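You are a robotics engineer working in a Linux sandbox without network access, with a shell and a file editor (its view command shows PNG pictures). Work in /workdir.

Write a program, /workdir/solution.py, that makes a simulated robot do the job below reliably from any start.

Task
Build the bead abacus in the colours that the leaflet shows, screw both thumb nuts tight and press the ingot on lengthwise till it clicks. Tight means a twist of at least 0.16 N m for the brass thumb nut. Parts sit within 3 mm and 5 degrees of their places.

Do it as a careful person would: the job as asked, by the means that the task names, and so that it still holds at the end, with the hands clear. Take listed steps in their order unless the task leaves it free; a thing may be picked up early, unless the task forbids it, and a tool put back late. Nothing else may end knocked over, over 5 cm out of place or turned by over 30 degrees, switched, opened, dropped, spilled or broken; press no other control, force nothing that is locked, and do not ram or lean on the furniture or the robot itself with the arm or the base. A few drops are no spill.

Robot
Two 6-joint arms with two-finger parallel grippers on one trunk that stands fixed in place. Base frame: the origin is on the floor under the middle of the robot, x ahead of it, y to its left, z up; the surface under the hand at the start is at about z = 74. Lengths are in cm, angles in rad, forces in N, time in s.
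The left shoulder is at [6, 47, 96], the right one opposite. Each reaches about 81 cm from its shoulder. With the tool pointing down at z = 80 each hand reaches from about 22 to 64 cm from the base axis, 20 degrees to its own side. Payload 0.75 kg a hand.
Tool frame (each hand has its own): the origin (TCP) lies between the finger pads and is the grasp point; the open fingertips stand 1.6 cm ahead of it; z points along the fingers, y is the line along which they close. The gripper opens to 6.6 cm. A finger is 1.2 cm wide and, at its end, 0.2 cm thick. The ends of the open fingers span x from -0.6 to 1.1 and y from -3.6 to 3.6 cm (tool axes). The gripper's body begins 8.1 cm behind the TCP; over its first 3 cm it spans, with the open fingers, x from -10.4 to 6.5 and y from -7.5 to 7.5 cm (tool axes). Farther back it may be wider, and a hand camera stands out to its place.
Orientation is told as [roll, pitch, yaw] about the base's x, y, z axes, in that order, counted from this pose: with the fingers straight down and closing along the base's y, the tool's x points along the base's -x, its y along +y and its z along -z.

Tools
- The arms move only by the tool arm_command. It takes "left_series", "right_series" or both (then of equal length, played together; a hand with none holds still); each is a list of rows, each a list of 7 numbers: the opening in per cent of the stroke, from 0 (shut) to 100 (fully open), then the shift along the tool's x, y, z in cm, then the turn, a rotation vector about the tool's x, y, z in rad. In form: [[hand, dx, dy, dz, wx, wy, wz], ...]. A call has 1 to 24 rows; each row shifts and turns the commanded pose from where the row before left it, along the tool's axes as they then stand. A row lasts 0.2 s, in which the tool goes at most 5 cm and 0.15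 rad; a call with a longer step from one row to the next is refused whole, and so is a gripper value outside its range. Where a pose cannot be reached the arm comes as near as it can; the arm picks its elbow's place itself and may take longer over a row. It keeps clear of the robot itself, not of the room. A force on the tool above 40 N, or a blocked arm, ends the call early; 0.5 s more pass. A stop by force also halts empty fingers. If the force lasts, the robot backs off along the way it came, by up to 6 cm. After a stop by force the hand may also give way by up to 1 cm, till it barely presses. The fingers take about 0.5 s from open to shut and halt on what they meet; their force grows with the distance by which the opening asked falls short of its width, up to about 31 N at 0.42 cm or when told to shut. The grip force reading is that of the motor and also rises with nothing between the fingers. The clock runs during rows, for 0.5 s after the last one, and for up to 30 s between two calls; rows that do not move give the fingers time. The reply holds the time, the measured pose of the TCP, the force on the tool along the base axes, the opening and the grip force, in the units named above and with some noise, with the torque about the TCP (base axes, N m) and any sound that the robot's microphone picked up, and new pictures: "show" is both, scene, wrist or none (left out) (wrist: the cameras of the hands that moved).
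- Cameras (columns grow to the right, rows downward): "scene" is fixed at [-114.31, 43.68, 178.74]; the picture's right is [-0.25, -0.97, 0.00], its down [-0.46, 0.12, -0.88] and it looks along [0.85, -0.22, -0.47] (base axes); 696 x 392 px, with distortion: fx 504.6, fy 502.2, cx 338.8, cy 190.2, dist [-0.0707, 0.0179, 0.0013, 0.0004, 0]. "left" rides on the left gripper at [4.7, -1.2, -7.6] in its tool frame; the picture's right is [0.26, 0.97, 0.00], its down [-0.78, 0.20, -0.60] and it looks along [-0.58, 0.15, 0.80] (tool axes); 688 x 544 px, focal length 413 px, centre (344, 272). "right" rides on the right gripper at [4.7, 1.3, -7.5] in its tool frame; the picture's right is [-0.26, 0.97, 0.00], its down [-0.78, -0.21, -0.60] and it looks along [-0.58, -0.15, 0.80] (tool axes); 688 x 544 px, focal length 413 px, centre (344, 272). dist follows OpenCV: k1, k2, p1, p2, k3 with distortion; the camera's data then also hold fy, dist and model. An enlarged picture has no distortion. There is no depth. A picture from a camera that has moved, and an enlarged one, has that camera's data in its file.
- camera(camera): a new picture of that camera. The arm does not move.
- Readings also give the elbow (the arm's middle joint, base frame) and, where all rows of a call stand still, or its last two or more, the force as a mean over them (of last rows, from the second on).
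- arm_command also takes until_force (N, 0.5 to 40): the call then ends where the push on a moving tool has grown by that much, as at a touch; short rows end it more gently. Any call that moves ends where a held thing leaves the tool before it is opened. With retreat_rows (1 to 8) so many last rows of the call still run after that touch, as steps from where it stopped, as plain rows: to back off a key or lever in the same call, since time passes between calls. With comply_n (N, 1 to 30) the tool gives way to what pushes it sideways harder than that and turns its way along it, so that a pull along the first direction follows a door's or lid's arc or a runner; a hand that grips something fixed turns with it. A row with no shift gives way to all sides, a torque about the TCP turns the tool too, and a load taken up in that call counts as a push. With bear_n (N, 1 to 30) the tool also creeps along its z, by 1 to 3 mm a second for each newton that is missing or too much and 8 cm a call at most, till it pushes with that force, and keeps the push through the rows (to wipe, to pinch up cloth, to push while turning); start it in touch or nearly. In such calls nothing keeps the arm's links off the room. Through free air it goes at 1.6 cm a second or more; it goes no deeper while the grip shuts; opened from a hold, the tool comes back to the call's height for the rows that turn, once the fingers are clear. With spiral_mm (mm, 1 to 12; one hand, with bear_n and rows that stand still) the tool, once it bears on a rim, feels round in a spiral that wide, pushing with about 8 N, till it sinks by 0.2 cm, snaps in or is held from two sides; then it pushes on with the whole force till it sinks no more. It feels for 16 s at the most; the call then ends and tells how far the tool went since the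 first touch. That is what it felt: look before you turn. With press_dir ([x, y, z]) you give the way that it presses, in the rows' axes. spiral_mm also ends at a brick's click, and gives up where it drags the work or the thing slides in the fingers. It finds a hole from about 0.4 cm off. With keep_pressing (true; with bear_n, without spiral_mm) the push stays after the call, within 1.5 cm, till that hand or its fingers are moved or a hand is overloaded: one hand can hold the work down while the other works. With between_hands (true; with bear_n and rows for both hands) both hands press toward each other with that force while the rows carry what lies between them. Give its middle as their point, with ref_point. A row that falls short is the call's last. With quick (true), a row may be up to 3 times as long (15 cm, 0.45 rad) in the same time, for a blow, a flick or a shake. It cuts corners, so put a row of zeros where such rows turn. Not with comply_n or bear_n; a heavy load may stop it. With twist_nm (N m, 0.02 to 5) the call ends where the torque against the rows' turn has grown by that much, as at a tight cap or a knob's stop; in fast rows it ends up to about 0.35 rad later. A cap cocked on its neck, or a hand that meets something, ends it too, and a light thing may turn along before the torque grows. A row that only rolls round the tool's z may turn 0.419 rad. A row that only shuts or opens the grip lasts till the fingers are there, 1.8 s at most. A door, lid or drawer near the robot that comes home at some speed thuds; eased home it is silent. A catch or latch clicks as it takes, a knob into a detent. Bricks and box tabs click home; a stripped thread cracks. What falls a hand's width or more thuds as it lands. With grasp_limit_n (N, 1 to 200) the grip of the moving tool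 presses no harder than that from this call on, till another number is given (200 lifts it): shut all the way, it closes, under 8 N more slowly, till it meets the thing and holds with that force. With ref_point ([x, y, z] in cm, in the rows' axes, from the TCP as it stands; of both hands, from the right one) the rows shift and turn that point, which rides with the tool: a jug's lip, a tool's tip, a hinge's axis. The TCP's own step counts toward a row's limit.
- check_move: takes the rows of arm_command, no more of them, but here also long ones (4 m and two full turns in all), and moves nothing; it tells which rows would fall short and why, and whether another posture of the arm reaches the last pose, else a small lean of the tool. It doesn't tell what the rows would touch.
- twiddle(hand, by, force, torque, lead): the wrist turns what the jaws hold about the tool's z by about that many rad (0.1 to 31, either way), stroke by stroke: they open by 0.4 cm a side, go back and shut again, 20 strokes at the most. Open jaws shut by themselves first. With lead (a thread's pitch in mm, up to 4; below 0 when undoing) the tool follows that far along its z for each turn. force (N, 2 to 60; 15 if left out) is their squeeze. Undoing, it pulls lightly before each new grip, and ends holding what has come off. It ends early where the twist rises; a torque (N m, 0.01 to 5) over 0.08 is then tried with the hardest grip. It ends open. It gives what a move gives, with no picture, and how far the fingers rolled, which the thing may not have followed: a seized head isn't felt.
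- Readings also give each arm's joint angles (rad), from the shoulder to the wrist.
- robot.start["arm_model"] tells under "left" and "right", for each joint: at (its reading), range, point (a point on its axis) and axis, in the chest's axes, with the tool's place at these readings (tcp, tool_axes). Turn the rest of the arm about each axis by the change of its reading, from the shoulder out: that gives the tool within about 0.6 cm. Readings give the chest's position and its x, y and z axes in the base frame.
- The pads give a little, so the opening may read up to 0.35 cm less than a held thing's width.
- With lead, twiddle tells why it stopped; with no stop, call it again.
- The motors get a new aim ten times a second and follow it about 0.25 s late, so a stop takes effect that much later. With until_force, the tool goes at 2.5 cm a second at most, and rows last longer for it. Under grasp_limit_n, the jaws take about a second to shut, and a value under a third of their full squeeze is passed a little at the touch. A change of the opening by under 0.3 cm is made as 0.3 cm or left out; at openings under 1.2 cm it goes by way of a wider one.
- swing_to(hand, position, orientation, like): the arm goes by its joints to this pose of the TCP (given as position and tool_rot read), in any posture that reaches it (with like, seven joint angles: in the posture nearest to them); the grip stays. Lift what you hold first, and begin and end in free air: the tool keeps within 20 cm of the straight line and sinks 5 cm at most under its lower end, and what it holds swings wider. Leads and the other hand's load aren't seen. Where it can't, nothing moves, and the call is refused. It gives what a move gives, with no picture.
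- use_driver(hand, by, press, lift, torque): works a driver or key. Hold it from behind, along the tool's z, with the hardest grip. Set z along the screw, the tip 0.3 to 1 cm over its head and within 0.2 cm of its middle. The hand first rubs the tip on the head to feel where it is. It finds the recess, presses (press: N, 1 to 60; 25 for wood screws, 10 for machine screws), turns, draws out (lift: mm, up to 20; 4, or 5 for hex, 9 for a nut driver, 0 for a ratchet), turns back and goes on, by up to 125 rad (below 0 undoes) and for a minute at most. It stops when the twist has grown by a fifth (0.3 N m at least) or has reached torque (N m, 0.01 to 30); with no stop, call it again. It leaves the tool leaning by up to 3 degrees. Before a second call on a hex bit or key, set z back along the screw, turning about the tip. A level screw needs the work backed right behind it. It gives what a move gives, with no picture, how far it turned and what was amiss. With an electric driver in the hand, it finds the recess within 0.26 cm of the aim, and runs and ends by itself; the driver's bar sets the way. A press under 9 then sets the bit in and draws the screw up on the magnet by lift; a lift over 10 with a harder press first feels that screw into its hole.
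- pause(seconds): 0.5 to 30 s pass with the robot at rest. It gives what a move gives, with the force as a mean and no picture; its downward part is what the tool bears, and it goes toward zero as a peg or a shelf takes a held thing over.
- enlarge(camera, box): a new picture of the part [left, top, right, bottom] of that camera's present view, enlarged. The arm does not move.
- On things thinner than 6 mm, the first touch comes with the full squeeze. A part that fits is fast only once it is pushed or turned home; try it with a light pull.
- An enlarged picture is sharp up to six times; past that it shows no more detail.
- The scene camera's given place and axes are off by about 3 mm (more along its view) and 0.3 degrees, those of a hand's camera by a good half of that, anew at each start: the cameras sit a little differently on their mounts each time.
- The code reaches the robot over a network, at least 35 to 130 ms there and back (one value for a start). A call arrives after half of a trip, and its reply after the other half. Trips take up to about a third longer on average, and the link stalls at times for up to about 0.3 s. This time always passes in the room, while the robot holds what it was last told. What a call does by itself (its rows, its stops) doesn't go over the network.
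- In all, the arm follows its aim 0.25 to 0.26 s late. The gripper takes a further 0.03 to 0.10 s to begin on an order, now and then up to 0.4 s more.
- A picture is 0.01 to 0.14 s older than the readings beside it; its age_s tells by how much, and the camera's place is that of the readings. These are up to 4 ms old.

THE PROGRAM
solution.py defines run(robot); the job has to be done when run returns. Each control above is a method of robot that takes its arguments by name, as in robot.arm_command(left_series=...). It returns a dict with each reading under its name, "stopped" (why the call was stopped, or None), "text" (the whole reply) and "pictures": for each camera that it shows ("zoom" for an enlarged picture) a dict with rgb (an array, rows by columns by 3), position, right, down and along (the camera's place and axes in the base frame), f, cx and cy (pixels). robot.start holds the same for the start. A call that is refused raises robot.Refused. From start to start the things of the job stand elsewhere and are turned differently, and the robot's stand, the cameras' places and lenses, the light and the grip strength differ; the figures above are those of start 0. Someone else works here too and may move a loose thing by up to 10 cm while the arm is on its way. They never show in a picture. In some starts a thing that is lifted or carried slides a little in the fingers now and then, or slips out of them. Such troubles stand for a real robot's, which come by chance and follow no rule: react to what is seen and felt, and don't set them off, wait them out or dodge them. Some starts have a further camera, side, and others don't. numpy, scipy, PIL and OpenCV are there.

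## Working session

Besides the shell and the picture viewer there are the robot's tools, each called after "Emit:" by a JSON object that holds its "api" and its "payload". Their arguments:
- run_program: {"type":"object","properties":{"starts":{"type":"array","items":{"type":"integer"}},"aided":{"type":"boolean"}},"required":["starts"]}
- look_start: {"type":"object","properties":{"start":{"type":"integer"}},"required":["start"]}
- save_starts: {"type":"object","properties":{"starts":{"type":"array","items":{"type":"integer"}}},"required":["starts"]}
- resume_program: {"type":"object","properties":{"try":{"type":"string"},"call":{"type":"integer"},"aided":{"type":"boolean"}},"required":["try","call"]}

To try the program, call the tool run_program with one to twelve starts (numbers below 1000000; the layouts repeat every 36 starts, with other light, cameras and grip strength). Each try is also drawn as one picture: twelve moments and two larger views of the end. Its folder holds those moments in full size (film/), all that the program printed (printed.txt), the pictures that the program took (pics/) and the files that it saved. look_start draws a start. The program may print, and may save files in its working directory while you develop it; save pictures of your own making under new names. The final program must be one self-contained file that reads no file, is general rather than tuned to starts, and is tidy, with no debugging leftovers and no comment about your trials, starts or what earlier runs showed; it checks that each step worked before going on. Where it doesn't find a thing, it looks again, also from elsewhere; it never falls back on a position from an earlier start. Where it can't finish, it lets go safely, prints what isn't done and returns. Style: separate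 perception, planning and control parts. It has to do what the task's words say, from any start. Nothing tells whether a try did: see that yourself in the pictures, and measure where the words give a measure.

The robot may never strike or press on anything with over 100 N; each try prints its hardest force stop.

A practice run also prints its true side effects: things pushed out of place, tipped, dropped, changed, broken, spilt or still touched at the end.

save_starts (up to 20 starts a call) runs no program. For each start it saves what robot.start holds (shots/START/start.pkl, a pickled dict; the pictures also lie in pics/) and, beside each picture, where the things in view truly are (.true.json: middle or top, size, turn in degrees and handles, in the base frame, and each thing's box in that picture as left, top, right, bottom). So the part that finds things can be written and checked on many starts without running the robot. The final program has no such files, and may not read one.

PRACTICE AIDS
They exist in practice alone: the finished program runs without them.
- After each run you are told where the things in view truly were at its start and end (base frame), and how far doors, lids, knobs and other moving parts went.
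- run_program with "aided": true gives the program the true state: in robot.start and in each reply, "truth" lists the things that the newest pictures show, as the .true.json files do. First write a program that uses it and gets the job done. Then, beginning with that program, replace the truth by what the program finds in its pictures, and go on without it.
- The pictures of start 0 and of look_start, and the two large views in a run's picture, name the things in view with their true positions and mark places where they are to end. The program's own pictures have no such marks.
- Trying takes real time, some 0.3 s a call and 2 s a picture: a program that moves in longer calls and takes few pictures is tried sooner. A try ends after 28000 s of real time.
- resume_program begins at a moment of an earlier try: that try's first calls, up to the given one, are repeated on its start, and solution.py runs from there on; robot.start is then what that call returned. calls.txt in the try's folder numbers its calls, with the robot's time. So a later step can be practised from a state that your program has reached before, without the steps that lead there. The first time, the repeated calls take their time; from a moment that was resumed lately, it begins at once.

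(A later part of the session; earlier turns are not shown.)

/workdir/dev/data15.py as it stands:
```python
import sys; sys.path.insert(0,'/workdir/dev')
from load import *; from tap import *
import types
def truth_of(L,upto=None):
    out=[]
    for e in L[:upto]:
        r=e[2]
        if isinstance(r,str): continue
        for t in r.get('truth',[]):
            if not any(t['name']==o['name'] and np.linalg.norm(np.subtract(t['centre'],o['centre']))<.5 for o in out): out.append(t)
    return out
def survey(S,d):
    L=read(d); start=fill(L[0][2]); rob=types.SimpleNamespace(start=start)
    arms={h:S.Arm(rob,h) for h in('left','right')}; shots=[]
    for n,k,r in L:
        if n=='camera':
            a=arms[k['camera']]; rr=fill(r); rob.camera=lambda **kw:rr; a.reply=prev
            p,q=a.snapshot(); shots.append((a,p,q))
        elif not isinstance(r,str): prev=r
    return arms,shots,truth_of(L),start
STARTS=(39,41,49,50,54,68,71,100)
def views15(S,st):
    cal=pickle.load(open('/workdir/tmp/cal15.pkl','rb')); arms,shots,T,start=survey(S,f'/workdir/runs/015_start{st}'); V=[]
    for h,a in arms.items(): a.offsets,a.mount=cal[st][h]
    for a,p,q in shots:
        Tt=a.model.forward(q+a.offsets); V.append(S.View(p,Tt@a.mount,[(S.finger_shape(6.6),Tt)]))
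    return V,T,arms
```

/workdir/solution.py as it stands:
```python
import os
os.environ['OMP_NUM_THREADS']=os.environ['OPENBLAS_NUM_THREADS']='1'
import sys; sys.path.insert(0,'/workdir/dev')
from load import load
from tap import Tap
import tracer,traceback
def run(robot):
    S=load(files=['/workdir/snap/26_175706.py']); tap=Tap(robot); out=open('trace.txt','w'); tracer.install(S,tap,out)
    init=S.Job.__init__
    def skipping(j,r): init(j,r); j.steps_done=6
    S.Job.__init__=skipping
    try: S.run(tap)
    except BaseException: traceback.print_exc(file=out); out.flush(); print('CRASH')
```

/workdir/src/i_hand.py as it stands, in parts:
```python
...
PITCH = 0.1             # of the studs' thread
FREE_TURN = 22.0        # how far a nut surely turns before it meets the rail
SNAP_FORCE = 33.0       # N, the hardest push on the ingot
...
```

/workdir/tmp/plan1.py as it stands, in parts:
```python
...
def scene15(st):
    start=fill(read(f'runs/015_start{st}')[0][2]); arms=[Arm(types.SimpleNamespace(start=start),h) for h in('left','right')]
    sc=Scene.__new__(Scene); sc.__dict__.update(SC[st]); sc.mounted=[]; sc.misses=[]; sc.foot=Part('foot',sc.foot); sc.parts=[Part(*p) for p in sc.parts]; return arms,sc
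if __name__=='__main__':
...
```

```bash
cd /workdir && cat src/j_job.py src/f_seen_close.py src/f_scene.py
```

```text
# ---------------------------------------------------------------- the job

TABLE = 74.0
KIT_SIZE = 20           # loose parts: fifteen beads, beam, rail, two nuts and the ingot
PATIENCE = 4            # attempts in a row that may get no further
STEP_NAMES = ["the first row of beads", "the second row of beads", "the third row of beads",
              "the fourth row of beads", "the beam", "the upper row of beads", "the top rail",
              "the thumb nuts", "the ingot"]


class Job:
    def __init__(self, robot):
        self.arms = [Arm(robot, side) for side in ("left", "right")]
        self.arms[0].partner, self.arms[1].partner = self.arms[::-1]
        self.busy = None            # the one arm that isn't parked
        self.scene = None
        self.steps = None
        self.steps_done = 0
        self.rounds = 0
        self.calibrated = False

    def hand(self, arm):
        """This arm's hand, with the other one out of its way."""
        if self.busy is not arm:
            self.park()
        self.busy = arm
        return Hand(arm, self.scene)

    def park(self):
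        if arm := self.busy:
            Hand(arm, self.scene).park()
            self.busy = None

    def look(self, marks, facings, distances, bodies, tried):
        """A view of the marks from a place that hasn't been tried."""
        arms = sorted(self.arms, key=lambda arm: arm is not self.busy)
        plan = plan_look(arms, self.scene, marks, facings, distances, bodies, tried)
        if plan is None:
            raise Setback("there is no place to look from")
        arm, tool = plan
        hand = self.hand(arm)
        arm.opening = FULL_OPENING
        hand.travel(tool)
        view = arm.view()
        tried.append(view.eye)
        return view

    # taking stock

    def take_round(self):
        """Pictures of the whole table, as (arm, picture, joint readings)."""
        shots = []
        for arm in self.arms:
            arm.opening = FULL_OPENING
            arm.swing(station(arm, *PARKED))
        for arm in self.arms:
            for tool in round_of_views(arm, self.rounds):
                arm.move(tool, speed=1.0)
                shots.append((arm, *arm.snapshot()))
            arm.move(station(arm, *PARKED), speed=1.0)
        self.rounds += 1
        return shots

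    def calibrate(self, shots):
        for arm in self.arms:
            arm.mount = camera_mount([picture for a, picture, _ in shots if a is arm], arm.told_mount)
        offsets = calibrate([(arm.model, arm.mount, q, arm.view_of(picture, q))
                             for arm, picture, q in shots], TABLE)
        for arm in self.arms if offsets else ():
            arm.offsets = offsets[arm.model]
        self.calibrated = offsets is not None

    def survey(self):
        """Finds all things afresh; looks again from elsewhere while any is missing."""
        self.park()
        shots, known = [], self.scene
        for _ in range(2):
            shots += self.take_round()
            if not self.calibrated:
                self.calibrate(shots)
            views = [arm.view_of(picture, q) for arm, picture, q in shots]
            leaflet, foot = find_leaflet(views, TABLE), find_foot(views, TABLE)
            if not self.calibrated or leaflet is None or foot is None:
                continue
            self.scene = Scene(views, TABLE, leaflet, foot, known)
            if len(self.scene.parts) + len(self.scene.mounted) >= KIT_SIZE:
                break
        if self.scene is known:
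            raise Setback("the kit and its leaflet aren't to be seen")

    def read_steps(self):
        """Reads the leaflet, till all rows are clear and agree with the beads on the table."""
        scene, sights, tried = self.scene, [], []
        unread, beads = BEAD_STEPS, Counter(part.kind for part in scene.parts if part.kind in COLOURS)
        for _ in range(6):
            marks = on_sheet(scene.leaflet, np.vstack([unread + [side, 0] for side in (-5, 0, 4)]))
            view = self.look(marks, [(scene.leaflet @ SHEET)[:3, 2]], (32, 40),
                             [(scene.shape_of(scene.foot), scene.foot.pose)], tried)
            if (leaflet := locate_leaflet(view, scene.leaflet)) is not None:
                sights.append((view, leaflet))
            rows = read_leaflet(sights)
            if all(rows) and not beads - Counter(sum(rows, ())):
                self.steps = steps_for(rows)
                return
            unread = BEAD_STEPS if all(rows) else BEAD_STEPS[[row is None for row in rows]]
        raise Setback("the leaflet can't be read")

    def inspect(self, slots):
        """The poses in the foot of the parts that show on these slots' pins, from one side or another."""
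        scene, seen, tried = self.scene, {}, []
        for _ in range(3):
            unsure = [slot for slot in slots if slot not in seen or not is_seated(slot, seen[slot])]
            if not unsure:
                break
            foot = scene.foot.pose
            marks = np.vstack([apply(foot @ slot.pose, rectangle(*SIZE[slot.kind]) * [0.6, 0.6, 1])
                               for slot in unsure])
            facings = [foot[:3, :3] @ [0, side * 0.7, 0.7] for side in (-1, 1)]
            view = self.look(marks, facings, (20, 27), [(scene.shape_of(scene.foot, slots), foot)], tried)
            foot = locate_foot(view, scene, foot)
            if foot is not None:
                scene.place_foot(foot)
                found = {slot: locate_mounted(view, scene, foot, slot) for slot in unsure}
                seen.update({slot: T for slot, T in found.items() if T is not None})
        return seen

    # building

    def planner(self):
        return Planner(self.arms, self.scene, sum(self.steps, []))

    def take_up(self, step):
        """Finds out whether parts that are missing from the table have got onto their pins."""
        scene = self.scene
        missing = Counter(slot.kind for slot in self.planner().slots) - Counter(p.kind for p in scene.parts)
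        slots = [slot for slot in step if slot not in scene.mounted and slot.kind in missing]
        for slot, seen in self.inspect(slots).items():
            if slot.kind in FASTENED and (task := self.planner().plan_regrip(slot, seen)):
                self.hand(task.arm).refasten(task)
                self.inspect([slot])
            elif slot.kind not in FASTENED and is_seated(slot, seen):
                scene.mounted.append(slot)

    def build_step(self, step):
        for _ in range(25):
            if all(slot in self.scene.mounted for slot in step):
                break
            task = self.planner().next_task(step, self.busy)
            if task is None:
                raise Setback("a part is missing or out of reach")
            self.hand(task.arm).perform(task)
            if task.part is self.scene.foot:
                self.survey()
            elif task.slot and task.slot.kind == "nut":
                self.inspect([task.slot])
        seen = self.inspect(step)
        amiss = [slot for slot in step if slot not in seen or not is_seated(slot, seen[slot])]
        if amiss:
            self.scene.mounted[:] = [slot for slot in self.scene.mounted if slot not in amiss]
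            raise Setback("not all parts show in their places")

    def stand_clear(self):
        """Lets go of whatever is in the hand, and parks the arm."""
        if self.busy:
            hand = Hand(self.busy, self.scene)
            hand.let_go(room=0.8 * (self.busy.opening == 0))
            hand.rise(LIFT)
        self.park()

    @property
    def progress(self):
        return self.steps_done + (len(self.scene.mounted) if self.scene else 0)

    def attempt(self):
        """Takes stock and builds on from where the work stands."""
        self.stand_clear()
        self.survey()
        if self.steps is None:
            self.read_steps()
        for step in self.steps[self.steps_done:]:
            self.take_up(step)
            self.build_step(step)
            self.steps_done += 1
        self.park()


def run(robot):
    job, furthest, patience = Job(robot), 0, PATIENCE
    while patience:
        try:
            job.attempt()
            print("The abacus is built, both nuts are tight and the ingot has clicked.")
            return
        except Setback as setback:
            print("Setback:", setback)
        patience = PATIENCE if job.progress > furthest else patience - 1
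        furthest = max(furthest, job.progress)
    with suppress(Setback):
        job.stand_clear()
    print("Not done:", ", ".join(STEP_NAMES[job.steps_done:]))
# ---------------------------------------------------------------- perception: close up


def search_pose(view, shape, expected, freedom, shifts, spread=8, **options):
    """Fits a shape from one start after another, till one fit is convincing."""
    best = Fit(expected)
    for shift in sorted(shifts, key=norm):
        fit = fit_pose(view, shape, shifted(expected, shift), freedom, spread=spread, **options)
        best = max(best, fit, key=lambda fit: fit.support * (fit.count >= 25))
        if best.support > 0.75:
            break
    return best


def looks_like(view, kind, T):
    """Whether a body whose outline fits has the right colour, rather than a rival's of its shape."""
    rivals = COLOURS if kind in COLOURS else (kind,)
    return material([view], (SHAPES[kind], T), (*rivals, "table")) == kind


def locate_part(view, scene, part):
    """A loose part's exact pose; None if it no longer lies where it did."""
    around = [(scene.shape_of(other), other.pose) for other in [scene.foot, *scene.parts]
              if other is not part and other.gap(part.xy) < 12]
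    turn = {"ingot": 0.2, "beam": 0.05, "rail": 0.05}.get(part.kind, 0.0)
    fit = search_pose(view, SHAPES[part.kind], part.pose, np.array([0.5, 0.5, 0.06, 0, 0, turn]),
                      grid([-0.6, 0, 0.6], [-0.6, 0, 0.6], [0]), blockers=around)
    return fit.pose if fit.support > 0.5 and looks_like(view, part.kind, fit.pose) else None


def locate_foot(view, scene, expected, held=(), reach=2):
    """The foot's pose, as this view has it; None if it isn't within some mm times `reach`."""
    steps = 0.7 * np.arange(-reach, reach + 1)
    shifts = grid(steps, steps, [-0.45, 0, 0.45] if reach else [0])
    fit = search_pose(view, scene.shape_of(scene.foot), expected,
                      np.array([0.4, 0.4, 0.15, 0.005, 0.005, 0.03]),
                      shifts[norm(shifts, axis=1) <= 0.81 * reach], blockers=held)
    return fit.pose if fit.support > 0.55 and fit.count > 50 else None


def locate_held(view, tool, part):
    """The pose in the tool frame of a part between the fingers; None if it isn't there."""
    skew = 0.15 if part.kind == "ingot" else 0.02
    shifts = grid([-0.6, 0, 0.6], [0], [-0.5, 0, 0.5]) @ tool[:3, :3].T
    fit = search_pose(view, SHAPES[part.kind], tool @ part.pose,
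                      np.array([0.3, 0.1, 0.2, 0.015, 0.05, skew]), shifts, axes=tool[:3, :3])
    return inv(tool) @ fit.pose if fit.support > 0.5 else None


def locate_nut(view, expected):
    """The pose of a nut on its stud, between the open fingers; None if it isn't there."""
    fit = search_pose(view, SHAPES["nut"], expected, np.array([0.4, 0.4, 0.15, 0, 0, 0]),
                      grid([-0.35, 0, 0.35], [-0.35, 0, 0.35], [0]))
    return fit.pose if fit.support > 0.5 else None


def came_along(before, after, body, held):
    """Whether a body near the held one has moved with the camera, rather than stayed behind."""
    points, normals = visible_edges(before, *body, blockers=[held])
    near = norm(points - held[1][:3, 3], axis=1).argsort()[:120]
    across = normals[near, None] * np.arange(-8, 9)[:, None]
    moved, stayed = (view.project(points[near])[:, None] + across for view in (before, after))
    errors = [norm(after.sample(after.rgb, pixels) - before.sample(before.rgb, moved), axis=-1).mean()
              for pixels in (moved, stayed)]
    return errors[0] < errors[1]


def locate_mounted(view, scene, foot, slot):
    """The pose in the foot of a slot's part, if one of the right kind is on that pin.

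    Nuts and the ingot are also looked for above their seats, where they stand till fastened.
    """
    heights = (0, 0.3, 0.6) if slot.kind in FASTENED else (0,)
    turn = 0.3 * (slot.kind == "ingot")
    fit = search_pose(view, SHAPES[slot.kind], foot @ slot.pose, np.array([0.1, 0.1, 0.15, 0, 0, turn]),
                      np.outer(heights, UP), spread=5,
                      blockers=[(scene.shape_of(scene.foot, but=[slot]), foot)])
    return inv(foot) @ fit.pose if fit.support > 0.5 and looks_like(view, slot.kind, fit.pose) else None


def is_seated(slot, seen):
    """Whether a part with this pose in the foot is within 3 mm and 5 degrees of its place."""
    off = inv(slot.pose) @ seen
    return norm(off[:3, 3]) < 0.3 and abs(yaw_of(off)) < rad(5)
# ---------------------------------------------------------------- perception: the leaflet

# Where on the sheet the bead steps show the middle one of their three new beads.
BEAD_STEPS = np.array([[-5.05, 21.6], [5.05, 22.05], [15.2, 22.55], [-15.15, 14.1], [5.05, 15.4]])
NEXT_ROD = np.array([1.27, -0.18])


def on_sheet(leaflet, places):
    return apply(leaflet @ SHEET, np.insert(places, 2, 0.0, axis=-1))


def find_leaflet(views, table):
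    """The stand of the sheet for which the views show paper inside its edge and none outside."""
    places = grid(np.arange(-24, 24.1, 2), np.arange(-3, 34, 2))
    gap = outline_gap(places, upright(0, SHEET_SIZE[1] / 2, 0), SHEET_SIZE)
    places, wanted = places[gap > -3.5], -np.sign(gap[gap > -3.5])
    papers = []
    for view in views:
        red, blue, light = np.moveaxis(view.tint, -1, 0)
        paper = (np.abs(red - 0.25) < 0.2) & (np.abs(blue) < 0.15) & (light > -0.15)
        papers.append(np.pad((np.float32(paper) - 0.35) * view.open, 1))
    stands = grid(np.arange(44, 84, 3), np.arange(-39, 40, 3), rad(np.arange(-130, -49, 10)))
    for step in (1.0, 0.35, 0.0):
        frames = pose(np.insert(stands[:, :2], 2, table, axis=1), about(2, stands[:, 2]))
        points = on_sheet(frames, places)
        score = sum(view.sample(paper, view.project(points) + 1) @ wanted
                    for view, paper in zip(views, papers))
        stands = stands[score.argmax()] + step * grid(*[np.arange(-3, 4)] * 3) * [1, 1, rad(3)]
    return frames[score.argmax()] if score.max() > 40 else None


def locate_leaflet(view, leaflet):
    """The leaflet's exact pose, by an outline that parts paper from the rest, as printed lines don't."""
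    best, best_share = None, 0.75
    for shift in (0, -1.2, 1.2, -2.4, 2.4):
        fit = fit_pose(view, SHEET_SHAPE, leaflet @ upright(shift, 0, 0),
                       np.array([0.5, 0.5, 0.2, 0.01, 0.01, 0.02]), spread=8)
        if fit.support > 0.6 and fit.count > 100:
            points, normals = visible_edges(view, SHEET_SHAPE, fit.pose)
            across = view.project(points)[:, None] + normals[:, None] * [[-3.5], [3.5]]
            steps = np.diff(np.log(view.sample(view.rgb, across) + 4), axis=1)[:, 0]
            if (share := np.mean(norm(steps, axis=1) > 0.15)) > best_share:
                best, best_share = fit.pose, share
    return best


def read_leaflet(sights):
    """The colours of the five rows of beads from the bottom up, with None for an unread row.

    Each sight is a view with the leaflet's pose in it.
    The rows are the same from either side, so both outer beads vote on one colour.
    """
    patch = grid(np.linspace(-0.25, 0.25, 5), np.linspace(-0.12, 0.2, 4))
    votes = np.zeros((len(BEAD_STEPS), 2, len(COLOURS)))
    for view, leaflet in sights:
        for (row, step), rod in product(enumerate(BEAD_STEPS), (-1, 0, 1)):
            centres = np.array([step + rod * NEXT_ROD, step + [-3.9, 0]])
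            pixels = view.project(on_sheet(leaflet, centres[:, None] + patch))
            if view.inside(pixels).all() and view.sample(np.uint8(view.open), pixels).all():
                bead, paper = np.log(view.sample(view.rgb, pixels) + 4).mean(1)
                red, green, blue = bead - paper
                lead = {"red": red - green - 0.1, "green": 2 * (green - red), "white": 0.17,
                        "yellow": green - blue - 0.05}
                votes[row, abs(rod), COLOURS.index(max(lead, key=lead.get))] += 1
    clear = (votes.max(-1) > votes.sum(-1) / 2).all(-1)
    return [(COLOURS[outer], COLOURS[middle], COLOURS[outer]) if read else None
            for (middle, outer), read in zip(votes.argmax(-1), clear)]


# ---------------------------------------------------------------- perception: the whole table


def best_fit(views, shape, expected, freedom):
    fits = [fit_pose(view, shape, expected, freedom) for view in views]
    return max(fits, key=lambda fit: fit.support**3 * fit.count)


def find_foot(views, table):
    for x, y, yaw in Plan(views, table + 2.2).search(FOOT_SIZE, rad(np.arange(0, 180, 4)), 1.2):
        fit = best_fit(views, SHAPES["foot"], upright(x, y, table, yaw), on_table(0.5, 0.04))
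        if fit.support > 0.5:
            return Part("foot", fit.pose)
    return None


def find_bars(views, table, tall, kinds):
    bars = {}
    for x, y, yaw in Plan(views, table + 1.2, tall).search((20, 2.8), rad(np.arange(0, 180, 3)), 1.2):
        guess = upright(x, y, table, yaw)
        kind = material(views, (SHAPES["beam"], guess))
        if kind in kinds and kind not in bars:
            fit = best_fit(views, SHAPES[kind], guess, on_table(0.5, 0.04))
            if fit.support > 0.6:
                bars[kind] = Part(kind, fit.pose)
    return list(bars.values())


def find_small_parts(views, table, plan, bars):
    """Merges what the views show singly, and drops what another view shows to be bare table."""
    sightings = [part for view in views for part in spot_small_parts(view, table)]
    parts = []
    while sightings:
        group = max(([other for other in sightings if norm(other.xy - part.xy) < 1.0]
                     for part in sightings), key=len)
        sightings = [part for part in sightings if part not in group]
        kind = Counter(part.kind for part in group).most_common(1)[0][0]
        group = [part for part in group if part.kind == kind]
        xy = np.median([part.xy for part in group], 0)
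        yaw = np.angle(sum(np.exp(2j * yaw_of(part.pose)) for part in group)) / 2
        apart = all(other.gap(xy) > 0.7 for other in parts + bars)
        if apart and plan.covered[Plan.cell(xy + circle(0.6, 0)[:, :2])].mean() > 0.7:
            parts.append(Part(kind, upright(*xy, table, yaw)))
    return parts


class Scene:
    """What lies where on the table, from a round of views."""

    def __init__(self, views, table, leaflet, foot, earlier=None):
        self.table, self.leaflet, self.foot = table, leaflet, foot
        self.mounted = earlier.mounted if earlier else []   # parts on the foot, posed in its frame
        self.misses = earlier.misses if earlier else []     # tool poses that led to a setback
        if earlier and abs(wrap(yaw_of(foot.pose) - yaw_of(earlier.foot.pose))) > np.pi / 2:
            foot.pose = foot.pose @ upright(0, 0, 0, np.pi)
        tall = [(self.shape_of(foot), foot.pose), (Shape([LEAFLET]), leaflet)]
        plan = Plan(views, table + 0.9, tall)
        bars = find_bars(views, table, tall, set(BARS) - {slot.kind for slot in self.mounted})
        self.parts = bars + find_small_parts(views, table, plan, bars)
        self._map_the_rest(plan)

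    def place_foot(self, seen):
        """Notes the foot as standing on the table, with its pins' tips where a view had them."""
        self.foot.pose = upright(*apply(seen, UP * RAIL_TOP)[:2], self.table, yaw_of(seen))

    def shape_of(self, part, but=()):
        """A part's shape; the foot's takes in what is mounted on it."""
        if part is not self.foot:
            return SHAPES[part.kind]
        return Shape(SHAPES["foot"].solids + [Solid(apply(slot.pose, solid.corners))
                                              for slot in self.mounted if slot not in but
                                              for solid in SHAPES[slot.kind].solids])

    def _map_the_rest(self, plan):
        """Distance maps: to the table's edge, and to small and large things that aren't ours."""
        def opened(cells, width):
            disc = cv2.getStructuringElement(cv2.MORPH_ELLIPSE, (int(width / Plan.CELL) | 1,) * 2)
            return cv2.morphologyEx(np.uint8(cells), cv2.MORPH_OPEN, disc) > 0

        pieces, _ = ndimage.label(opened(plan.bare, 2.0))
        top = pieces == np.bincount(pieces.ravel())[1:].argmax() + 1
        top = cv2.fillConvexPoly(np.uint8(top), cv2.convexHull(cv2.findNonZero(np.uint8(top))), 1) > 0
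        strange = plan.covered & top
        for part in [self.foot, *self.parts]:
            strange &= part.gap(Plan.XY) > 1.0
        self.to_edge = Plan.distance_to(~top)
        self.to_clutter = {3.0: Plan.distance_to(opened(strange, 1.2)),     # by likely height
                           14.0: Plan.distance_to(opened(strange, 4.0))}
```

```bash
cd /workdir && sed -n 165,225p src/g_planning.py; cat tmp/t3.py; cat src/c_shapes.py | head -70
```

```text
def grasps(kind, tilts, offsets=(0,), skews=(0,)):
    """Ways to hold a part: its poses in the tool frame as it lies and once gripped, and costs."""
    height, tips = {"nut": (0.9, 0.45), "ingot": (1.5, 0.5), "foot": (15.6, 14.5)}.get(kind, (0.9, 0.3))
    tilt, offset, skew = grid(rad(tilts), offsets, rad(skews)).T
    along = (tips + 1.6 * np.cos(tilt) + 0.6 * np.abs(np.sin(tilt)) - height) / np.cos(tilt)
    lying, gripped = (inv(pose(np.outer(offset, [1, 0, 0]) + UP * height - along[:, None] * R[..., 2], R))
                      for R in (tool_axes(skew, tilt), tool_axes(skew * (kind not in BARS), tilt)))
    liked = rad(15) if kind in COLOURS else 0.0
    askew = (skew != 0) & (kind != "foot")
    return lying, gripped, ((tilt - liked) / 0.5) ** 2 + (offset / 4) ** 2 + 5.0 * askew


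def holds(kind, for_fitting):
    """The grasps for a job. Just to move a part, the hand may lean more and grip it off its middle."""
    if for_fitting:
        return grasps(kind, (-15, 0, 10, 20, 30) if kind in COLOURS else (0, 10) if kind == "rail" else (0,))
    return grasps(kind, (-35, -25, -15, 0, 10, 20, 28, 35, 42, 50),
                  (-7.5, -4, 0, 4, 7.5) if kind in BARS else (0,),
                  (0,) if kind in ROUND else range(0, 180, 15) if kind == "foot" else (-18, 0, 18))


def tool_poses(kind, T, held):
    """The tool's poses with a part at T: by hold, and by the turns that leave the part alike."""
    turns = TURNS if kind in ROUND else np.array([0, np.pi])
    return T @ pose(R=about(2, turns)) @ inv(held)[:, None]


def backed_off(tool, distance):
    return shifted(tool, -distance * tool[..., :3, 2])


def tip_of(slot):
    """The height in the foot of the first pin that a part meets on the way to this slot."""
    return PIN_TOP[slot.pose[0, 3]]


def release_height(slot):
    """The height in the foot at which a part's underside is when it is left to itself."""
    return tip_of(slot) - 1.4 if slot.kind in COLOURS else slot.pose[2, 3] + 0.2


def over_pin(slot, foot, height, tool, held):
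    """The tool pose, turned like `tool`, that has the held part at this height on the slot's pin."""
    yaw = yaw_of(inv(foot) @ tool @ held)
    yaw -= 0.0 if slot.kind in ROUND else wrap(yaw, np.pi)
    return foot @ upright(slot.pose[0, 3], 0, height, yaw) @ inv(held)


def cheapest(tools, cost):
    """For each hold the best turn: its tool pose and its cost."""
    best = cost.argmin(1)
    return tools[np.arange(len(best)), best], cost.min(1)


def picks(arm, part, held, room):
    """For each hold the tool pose in which to pick a part up or set it down, and its cost."""
    tools = tool_poses(part.kind, part.pose, held)
    way = [backed_off(tools, d) for d in (0, 1.5, 3.5, LOOK_BACK)] + [shifted(tools, LIFT * UP)]
    balls = hand_balls(arm.sign, opening_for(part.kind))
"""trace lines of the nut tasks with the true foot pose beside them"""
import sys,re; sys.path.insert(0,'/workdir/dev')
from tap import *
d=sys.argv[1]; pat=sys.argv[2]; a=int(sys.argv[3]) if len(sys.argv)>3 else 0; b=int(sys.argv[4]) if len(sys.argv)>4 else 10**9
L=read('runs/'+d); last=''
for l in open('runs/'+d+'/trace.txt'):
    if not l[:4].strip().isdigit(): print(l.rstrip()); continue
    n=int(l.split()[0])
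    if a<=n<=b and re.search(pat,l):
        r=L[n-1][2]; T=r.get('truth',[]) if isinstance(r,dict) else []
        f=[t for t in T if 'foot' in t['name']]; u=[t for t in T if 'nut' in t['name'] and t['centre'][2]>85]
        s=' '.join('F%s y%.0f t%d'%(t['centre'][:2],t['yaw'],t['tilt']) for t in f)+''.join(' N%.1f/%.0f'%(t['centre'][2],(f[0]['yaw']-t['yaw'])%360) for t in u if f)
        l=re.sub(r'STOP.*','STOP',l.rstrip()); l=re.sub(r' +',' ',l[:4]+l[11:])
        print(l[:100],'|',s if s!=last else ''); last=s
# ---------------------------------------------------------------- the kit's shapes
# Every part has its origin in the middle of its underside and its length along x.


class Solid:
    """A convex body, given by its corners."""

    def __init__(self, corners):
        self.corners = np.asarray(corners, float)
        planes = ConvexHull(self.corners).equations
        self.planes = planes[np.unique(planes.round(3), axis=0, return_index=True)[1]]

    def hides(self, eye, points, margin=0.0):
        """Whether the body, grown by `margin`, lies between the eye and each point."""
        normal = self.planes[:, :3]
        outside = normal @ eye + self.planes[:, 3] - margin
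        rate = (points - eye) @ normal.T
        with np.errstate(divide="ignore", invalid="ignore"):
            cut = -outside / rate
        enter = np.where(rate < 0, cut, 0).max(1)
        leave = np.where(rate >= 0, cut, 1).min(1)
        return np.maximum(enter, 0) < np.minimum(leave, 0.995)


@dataclass
class Shape:
    """Convex bodies, and closed lines on upward faces (holes, rims) that show as edges."""
    solids: list
    rims: list = field(default_factory=list)


def circle(radius, z, x=0.0, count=24):
    angle = np.arange(count) * 2 * np.pi / count
    return np.stack([x + radius * np.cos(angle), radius * np.sin(angle), np.full(count, z)], 1)


def turned(profile, x=0.0, count=24):
    return Solid(np.vstack([circle(radius, z, x, count) for radius, z in profile]))


def rectangle(length, width, z):
    return np.array([[i * length / 2, j * width / 2, z]
                     for i, j in ((1, 1), (-1, 1), (-1, -1), (1, -1))])


def bar_shape(length, width, height, holes):
    top = rectangle(length, width, height)
    return Shape([Solid(np.vstack([rectangle(length, width, 0), top]))],
                 [circle(radius, height, x) for x, radius in holes])


RODS = (-4.4, 0.0, 4.4)
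POSTS = (-8.3, 8.3)
PIN_TOP = {-8.3: 17.4, -4.4: 16.4, 0.0: 17.4, 4.4: 16.4, 8.3: 17.4}
FOOT_SIZE = (20.5, 7.5, 2.4)
BEAM_SEAT, RAIL_SEAT, RAIL_TOP = 10.6, 15.2, 16.6
FULL_OPENING = 6.6

COLOURS = ("red", "green", "white", "yellow")
BARS = ("beam", "rail")
ROUND = (*COLOURS, "nut")
SMALL = (*ROUND, "ingot")
FASTENED = ("nut", "ingot")
SIZE = {"nut": (2.3, 2.3, 2.2), "ingot": (4.0, 2.6, 2.4), "foot": FOOT_SIZE,
        "beam": (19.6, 2.7, 1.2), "rail": (20.5, 3.0, 1.4),
        **{colour: (2.8, 2.8, 1.6) for colour in COLOURS}}


def corner_of(kind):
    return 1.1 if kind in SMALL else 0.0
```

```bash
cd /workdir && sed -i "s/    sc=Scene.__new__(Scene); sc.__dict__/    arms[0].partner, arms[1].partner = arms[::-1]\n    sc=Scene.__new__(Scene); sc.__dict__/" tmp/plan1.py && sed -i 's/^FREE_TURN = 22.0  /FREE_TURN = 32.0  /' src/i_hand.py && grep -n FREE_TURN src/i_hand.py && export OMP_NUM_THREADS=1 OPENBLAS_NUM_THREADS=1 && (timeout 500 python3 tmp/plan1.py 39 41 49 50 > tmp/p1.txt 2>&1 & timeout 500 python3 tmp/plan1.py 54 68 71 100 > tmp/p2.txt 2>&1; wait); cat tmp/p1.txt tmp/p2.txt
```

```text
6:FREE_TURN = 32.0        # how far a nut surely turns before it meets the rail
198:                self.screw(nut, free_turn=FREE_TURN * fresh)
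39 11s [R rai [ 29 -10]>[ 34 -20] 0/0.0 3s] [L whi [26 15]>[28 18] 0/0.3 2s] [L foo [38  5]>[28  0] 0/0.5 1s] Lre Lre Lgr Lre Lwh Lwh Lgr Lgr Rwh Rre Rre Rgr Lbe Lye Lye Rye Rra Lnu [L nut [40 33]>[38  0] 0/0.1 1s] Rnu [L ing [48  1]>[44  6] 20/1.0 0s] Lin
41 17s [R nut [27 -3]>[ 36 -16] 0/0.0 2s] [L ing [35  8]>[36 16] 0/0.0 1s] [R red [33 -1]>[ 42 -14] 10/0.0 2s] [L red [29 13]>[30 16] 0/0.3 2s] [R nut [33 -9]>[ 40 -20] 0/0.0 2s] [R foo [52 -3]>[28  0] 28/1.9 1s] Rre Rre Rgr Rwh Rwh Lre Lgr Lgr Lwh Lre Lgr Lre [L bea [69 30]>[54 32] 35/8.0 0s] Lbe Lye Lye Rye Rra Rnu [R nut [ 40 -20]>[38  0] 0/0.2 1s] Lnu Lin
49 11s [R ing [ 32 -11]>[ 34 -20] 0/0.0 1s] [R red [35 -3]>[44 -6] 10/0.0 2s] [L yel [36  3]>[38 26] 0/0.3 2s] [L foo [38 11]>[31  0] 0/0.5 1s] Lgr Lre Lre Lwh Lre Lwh Lgr Lgr Rwh Rre Rre Rgr [L bea [63 24]>[54 28] 25/7.2 1s] Lbe Lye Lye Lye Rra Rnu Lnu Rin
50 17s [R red [30 -1]>[ 40 -10] 10/0.2 2s] [R ing [24 -5]>[ 34 -18] 15/0.3 1s] [L gre [32  8]>[44 24] 10/0.2 3s] [R yel [23  7]>[ 26 -16] 10/0.6 2s] [L red [32 14]>[48 28] 10/0.3 3s] [L foo [42  6]>[28  0] 10/0.6 1s] Lre Lgr Lre Lwh Lwh Lre Lgr Lgr Rwh Rre Rre Lgr Lbe Lye Rye Rye Rra Rnu Lnu Rin
54 15s [R yel [29 -4]>[40 -4] 10/0.1 2s] [L gre [31  3]>[38  8] 10/0.0 2s] [L red [34 -4]>[36 16] 10/0.2 2s] [L yel [20  2]>[30 18] 10/0.9 2s] [R foo [ 40 -20]>[27  0] 0/0.5 1s] Rgr Rre Rre Rwh Rwh Lre Lgr Lgr Lwh Lre Lre Rgr Lbe Lye Lye Rye Rra Rnu Lnu Rin
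68 15s [R red [30 -9]>[ 36 -20] 0/0.9 3s] [L gre [26 -2]>[28 16] 0/0.3 2s] [L yel [21 11]>[38 20] 10/0.8 3s] [R foo [38 -2]>[29  0] 10/0.6 1s] Rre Rgr Rre Rwh Rre Rwh Rgr Lgr Lwh Lre Lre Lgr Lbe Lye Lye Rye Rra Rnu Lnu [L ing [58  6]>[50 12] 35/3.4 0s] Lin
71 15s [L bea [37  8]>[44 18] 0/0.1 3s] [R nut [32 -7]>[ 38 -24] 15/0.4 2s] [L gre [26 -3]>[42  8] 10/0.1 2s] [L gre [21  4]>[26 20] 10/1.0 2s] [R foo [ 36 -15]>[29  0] 0/0.5 1s] Rre Rre Rgr Rwh Rre Rwh Rgr Lgr Lwh Lre Lgr Rre Lbe Lye Lye Rye Rra Rnu [R nut [ 32 -32]>[40  2] 15/0.8 1s] Lnu Rin
100 19s [L gre [27 12]>[28 16] 0/0.4 2s] [R yel [25  6]>[ 34 -16] 10/0.3 2s] [L red [23 -3]>[42 18] 10/0.3 3s] [R red [ 28 -14]>[ 38 -28] 0/0.3 2s] [L red [20 15]>[42 24] 20/1.7 2s] [L ing [45 -1]>[46 28] 25/1.7 1s] [R foo [36  1]>[30  0] 10/0.6 1s] Rre Rre Rgr Rwh Rwh Lre Lgr Lwh Lgr Lre Lre Lgr [L bea [51  3]>[44  6] 20/1.0 1s] Lbe Lye Lye Rye Rra Rnu Lnu Lin
```

```bash
cd /workdir && SKIP=6 python3 dev/build.py dev
```

```text
/workdir/snap/26_185145.py
```

Emit:
{"api": "run_program", "payload": {"starts": [2,6,9,11], "aided": true}}

```text
start 2: the program ran to its end; ended at 784 s after 461 calls; force stops 0; side effects: none; picture: runs/022_start2/film.png
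truly, at the start (base frame, cm): abacus foot middle [44.3, 8.6, 82.7], turned -91.0 degrees; abacus bead middle [30.1, 3.6, 74.8], turned -127.0 degrees; abacus bead middle [37.9, 31.4, 74.8], turned -2.0 degrees; abacus bead middle [30.8, 46.6, 74.8], turned 107.0 degrees; abacus bead middle [56.7, -13.7, 74.8], turned -168.0 degrees; abacus bead middle [41.5, 23.4, 74.8], turned -38.0 degrees; abacus bead middle [54.7, 2.5, 74.8], turned 71.0 degrees; abacus bead middle [56.7, 24.3, 74.8], turned 134.0 degrees; abacus bead middle [31.2, 12.3, 74.8], turned 177.0 degrees; abacus bead middle [28.1, -13.0, 74.8], turned -30.0 degrees; abacus bead middle [53.8, 10.7, 74.8], turned 68.0 degrees; abacus bead middle [24.7, -3.6, 74.8], turned -156.0 degrees; abacus bead middle [35.2, 21.5, 74.8], turned 123.0 degrees; abacus beam middle [47.7, 32.7, 74.6], turned -88.0 degrees; abacus top rail middle [44.0, -25.1, 74.7], turned 178.0 degrees; brass thumb nut middle [37.0, 36.4, 75.1], turned -134.0 degrees
truly, at the end (base frame, cm): abacus foot middle [26.6, -0.2, 82.7], turned -98.0 degrees; abacus bead middle [36.0, -14.1, 74.8], turned -173.0 degrees; abacus bead middle [37.9, 31.4, 74.8], turned -2.0 degrees; abacus bead middle [56.7, -13.7, 74.8], turned -168.0 degrees; abacus bead middle [41.5, 23.4, 74.8], turned -38.0 degrees; abacus bead middle [54.7, 2.5, 74.8], turned 71.0 degrees; abacus bead middle [56.7, 24.3, 74.8], turned 134.0 degrees; abacus bead middle [29.7, 18.2, 74.8], turned -166.0 degrees; abacus bead middle [25.8, -16.2, 74.8], turned -45.0 degrees; abacus bead middle [53.8, 10.7, 74.8], turned 68.0 degrees; abacus bead middle [31.7, 26.0, 74.8], turned 169.0 degrees; abacus bead middle [40.0, -9.9, 74.8], turned 114.0 degrees; abacus bead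 middle [35.2, 21.5, 74.8], turned 123.0 degrees; abacus beam middle [47.7, 32.7, 74.6], turned -88.0 degrees; abacus top rail middle [26.5, -0.3, 89.9], turned -99.0 degrees; brass thumb nut middle [27.8, 8.0, 91.7], turned 153.0 degrees
The abacus is built, both nuts are tight and the ingot has clicked.

start 6: the program ran to its end; ended at 815 s after 476 calls; force stops 1, the hardest at 43 N; side effects: none; picture: runs/022_start6/film.png
truly, at the start (base frame, cm): abacus foot middle [45.8, -7.8, 82.7], turned -90.0 degrees; abacus bead middle [53.7, 16.5, 74.8], turned 20.0 degrees; abacus bead middle [66.4, 17.7, 74.8], turned 89.0 degrees; abacus bead middle [38.2, -10.3, 74.8], turned -66.0 degrees; abacus bead middle [32.7, -25.3, 74.8], turned -163.0 degrees; abacus bead middle [25.6, 17.1, 74.8], turned 34.0 degrees; abacus bead middle [55.0, -18.5, 74.8], turned -141.0 degrees; abacus bead middle [37.5, 5.3, 74.8], turned -125.0 degrees; abacus bead middle [34.8, -4.9, 74.8], turned 177.0 degrees; abacus bead middle [52.9, 7.8, 74.8], turned 27.0 degrees; abacus bead middle [26.9, -11.8, 74.8], turned -127.0 degrees; abacus bead middle [28.1, -34.9, 74.8], turned 165.0 degrees; abacus bead middle [40.2, -39.0, 74.8], turned 139.0 degrees; abacus bead middle [31.1, 6.2, 74.8], turned -19.0 degrees; abacus bead middle [32.1, -47.6, 74.8], turned -127.0 degrees; abacus bead middle [60.8, -4.6, 74.8], turned -49.0 degrees
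truly, at the end (base frame, cm): abacus foot middle [38.3, -4.2, 84.2], turned 125.0 degrees; abacus bead middle [53.7, 16.5, 74.8], turned 20.0 degrees; abacus bead middle [66.4, 17.7, 74.8], turned 89.0 degrees; abacus bead middle [38.2, -10.3, 74.8], turned -66.0 degrees; abacus bead middle [32.7, -25.3, 74.8], turned -163.0 degrees; abacus bead middle [25.6, 17.1, 74.8], turned 34.0 degrees; abacus bead middle [55.0, -18.5, 74.8], turned -141.0 degrees; abacus bead middle [37.8, 5.6, 74.8], turned -129.0 degrees; abacus bead middle [34.8, -4.9, 74.8], turned 177.0 degrees; abacus bead middle [52.9, 7.8, 74.8], turned 27.0 degrees; abacus bead middle [32.3, -15.7, 74.8], turned -144.0 degrees; abacus bead middle [28.1, -34.9, 74.8], turned 165.0 degrees; abacus bead middle [40.2, -39.0, 74.8], turned 139.0 degrees; abacus bead middle [36.0, 14.2, 74.8], turned 26.0 degrees; abacus bead middle [32.1, -47.6, 74.8], turned -127.0 degrees; abacus bead middle [60.8, -4.6, 74.8], turned -49.0 degrees
Setback: the left arm was stopped in row 10 (left hand): the force on the tool passed its limit at 43 N (the readings are from after the stop); the commanded pose is now the measured one
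Setback: a part is missing or out of reach
Setback: a part is missing or out of reach
Setback: the kit and its leaflet aren't to be seen
Setback: the kit and its leaflet aren't to be seen
Not done: the thumb nuts, the ingot

start 9: the program ran to its end; ended at 805 s after 497 calls; force stops 0; side effects: none; picture: runs/022_start9/film.png
truly, at the start (base frame, cm): abacus foot middle [52.5, -2.6, 82.7], turned -21.0 degrees; abacus bead middle [33.6, 15.8, 74.8], turned -150.0 degrees; abacus bead middle [63.9, 15.0, 74.8], turned -23.0 degrees; abacus bead middle [44.2, 19.2, 74.8], turned -89.0 degrees; abacus bead middle [25.6, -27.3, 74.8], turned -173.0 degrees; abacus bead middle [64.6, 29.0, 74.8], turned -98.0 degrees; abacus bead middle [37.9, -17.9, 74.8], turned 109.0 degrees; abacus bead middle [42.5, 25.4, 74.8], turned -151.0 degrees; abacus bead middle [51.4, 12.6, 74.8], turned -22.0 degrees; abacus bead middle [28.1, 10.0, 74.8], turned 62.0 degrees; abacus bead middle [46.6, -40.7, 74.8], turned -158.0 degrees; abacus bead middle [25.1, -9.1, 74.8], turned -117.0 degrees; abacus bead middle [26.9, -32.3, 74.8], turned -15.0 degrees; abacus bead middle [26.1, 36.1, 74.8], turned 104.0 degrees; abacus bead middle [36.8, -7.7, 74.8], turned 175.0 degrees; abacus bead middle [36.9, 9.3, 74.8], turned 92.0 degrees
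truly, at the end (base frame, cm): abacus foot middle [26.2, 0.8, 82.7], turned 87.0 degrees; abacus bead middle [33.6, 15.8, 74.8], turned -150.0 degrees; abacus bead middle [63.9, 15.0, 74.8], turned -23.0 degrees; abacus bead middle [44.2, 19.2, 74.8], turned -89.0 degrees; abacus bead middle [25.6, -27.3, 74.8], turned -173.0 degrees; abacus bead middle [64.6, 29.0, 74.8], turned -98.0 degrees; abacus bead middle [37.9, -17.9, 74.8], turned 109.0 degrees; abacus bead middle [42.5, 25.4, 74.8], turned -151.0 degrees; abacus bead middle [51.4, 12.6, 74.8], turned -22.0 degrees; abacus bead middle [28.3, 16.2, 74.8], turned 74.0 degrees; abacus bead middle [46.6, -40.7, 74.8], turned -158.0 degrees; abacus bead middle [32.7, -15.3, 74.8], turned 152.0 degrees; abacus bead middle [26.9, -32.3, 74.8], turned -15.0 degrees; abacus bead middle [26.1, 36.1, 74.8], turned 104.0 degrees; abacus bead middle [36.8, -7.7, 74.8], turned 175.0 degrees; abacus bead middle [36.9, 9.3, 74.8], turned 92.0 degrees
Setback: the ingot part isn't where it was
The abacus is built, both nuts are tight and the ingot has clicked.

start 11: the program ran to its end; ended at 1043 s after 616 calls; force stops 1, the hardest at 47 N; side effects: none; picture: runs/022_start11/film.png
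truly, at the start (base frame, cm): abacus foot middle [43.9, 24.2, 82.7], turned -83.0 degrees; abacus bead middle [23.3, 29.1, 74.8], turned 132.0 degrees; abacus bead middle [24.2, 18.4, 74.8], turned -49.0 degrees; abacus bead middle [56.1, 18.3, 74.8], turned -75.0 degrees; abacus bead middle [38.6, -2.5, 74.8], turned -174.0 degrees; abacus bead middle [53.8, 31.7, 74.8], turned -53.0 degrees; abacus bead middle [44.8, -6.2, 74.8], turned 179.0 degrees; abacus bead middle [22.7, 38.3, 74.8], turned -113.0 degrees; abacus bead middle [34.1, 31.5, 74.8], turned -158.0 degrees; abacus bead middle [25.5, 47.0, 74.8], turned 4.0 degrees; abacus bead middle [32.9, 3.6, 74.8], turned -9.0 degrees; abacus bead middle [31.4, -13.0, 74.8], turned 89.0 degrees; abacus bead middle [28.8, -3.2, 74.8], turned -164.0 degrees; abacus bead middle [39.0, -21.7, 74.8], turned 104.0 degrees; abacus bead middle [30.0, 19.2, 74.8], turned 13.0 degrees; abacus beam middle [50.6, 41.9, 74.6], turned -25.0 degrees
truly, at the end (base frame, cm): abacus foot middle [34.6, 14.8, 82.7], turned -90.0 degrees; abacus bead middle [42.3, 34.2, 74.8], turned -157.0 degrees; abacus bead middle [24.2, 18.4, 74.8], turned -49.0 degrees; abacus bead middle [56.1, 18.3, 74.8], turned -75.0 degrees; abacus bead middle [38.6, -2.5, 74.8], turned -174.0 degrees; abacus bead middle [53.8, 31.7, 74.8], turned -53.0 degrees; abacus bead middle [44.8, -6.2, 74.8], turned 179.0 degrees; abacus bead middle [22.7, 38.3, 74.8], turned -113.0 degrees; abacus bead middle [44.6, 28.2, 74.8], turned 128.0 degrees; abacus bead middle [25.5, 47.0, 74.8], turned 4.0 degrees; abacus bead middle [40.6, -9.9, 74.8], turned -22.0 degrees; abacus bead middle [30.6, -15.7, 74.8], turned 72.0 degrees; abacus bead middle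 [36.6, -15.8, 74.8], turned -135.0 degrees; abacus bead middle [24.6, -15.5, 74.8], turned -52.0 degrees; abacus bead middle [39.0, -21.7, 74.8], turned 104.0 degrees; abacus bead middle [28.0, 19.8, 74.8], turned -1.0 degrees
Setback: the left arm was stopped in row 21 (left hand): the force on the tool passed its limit at 47 N (the readings are from after the stop); the commanded pose is now the measured one
Setback: a part is missing or out of reach
Setback: a part is missing or out of reach
Setback: a part is missing or out of reach
Setback: a part is missing or out of reach
Setback: the ingot part isn't where it was
Not done: the thumb nuts, the ingot
```

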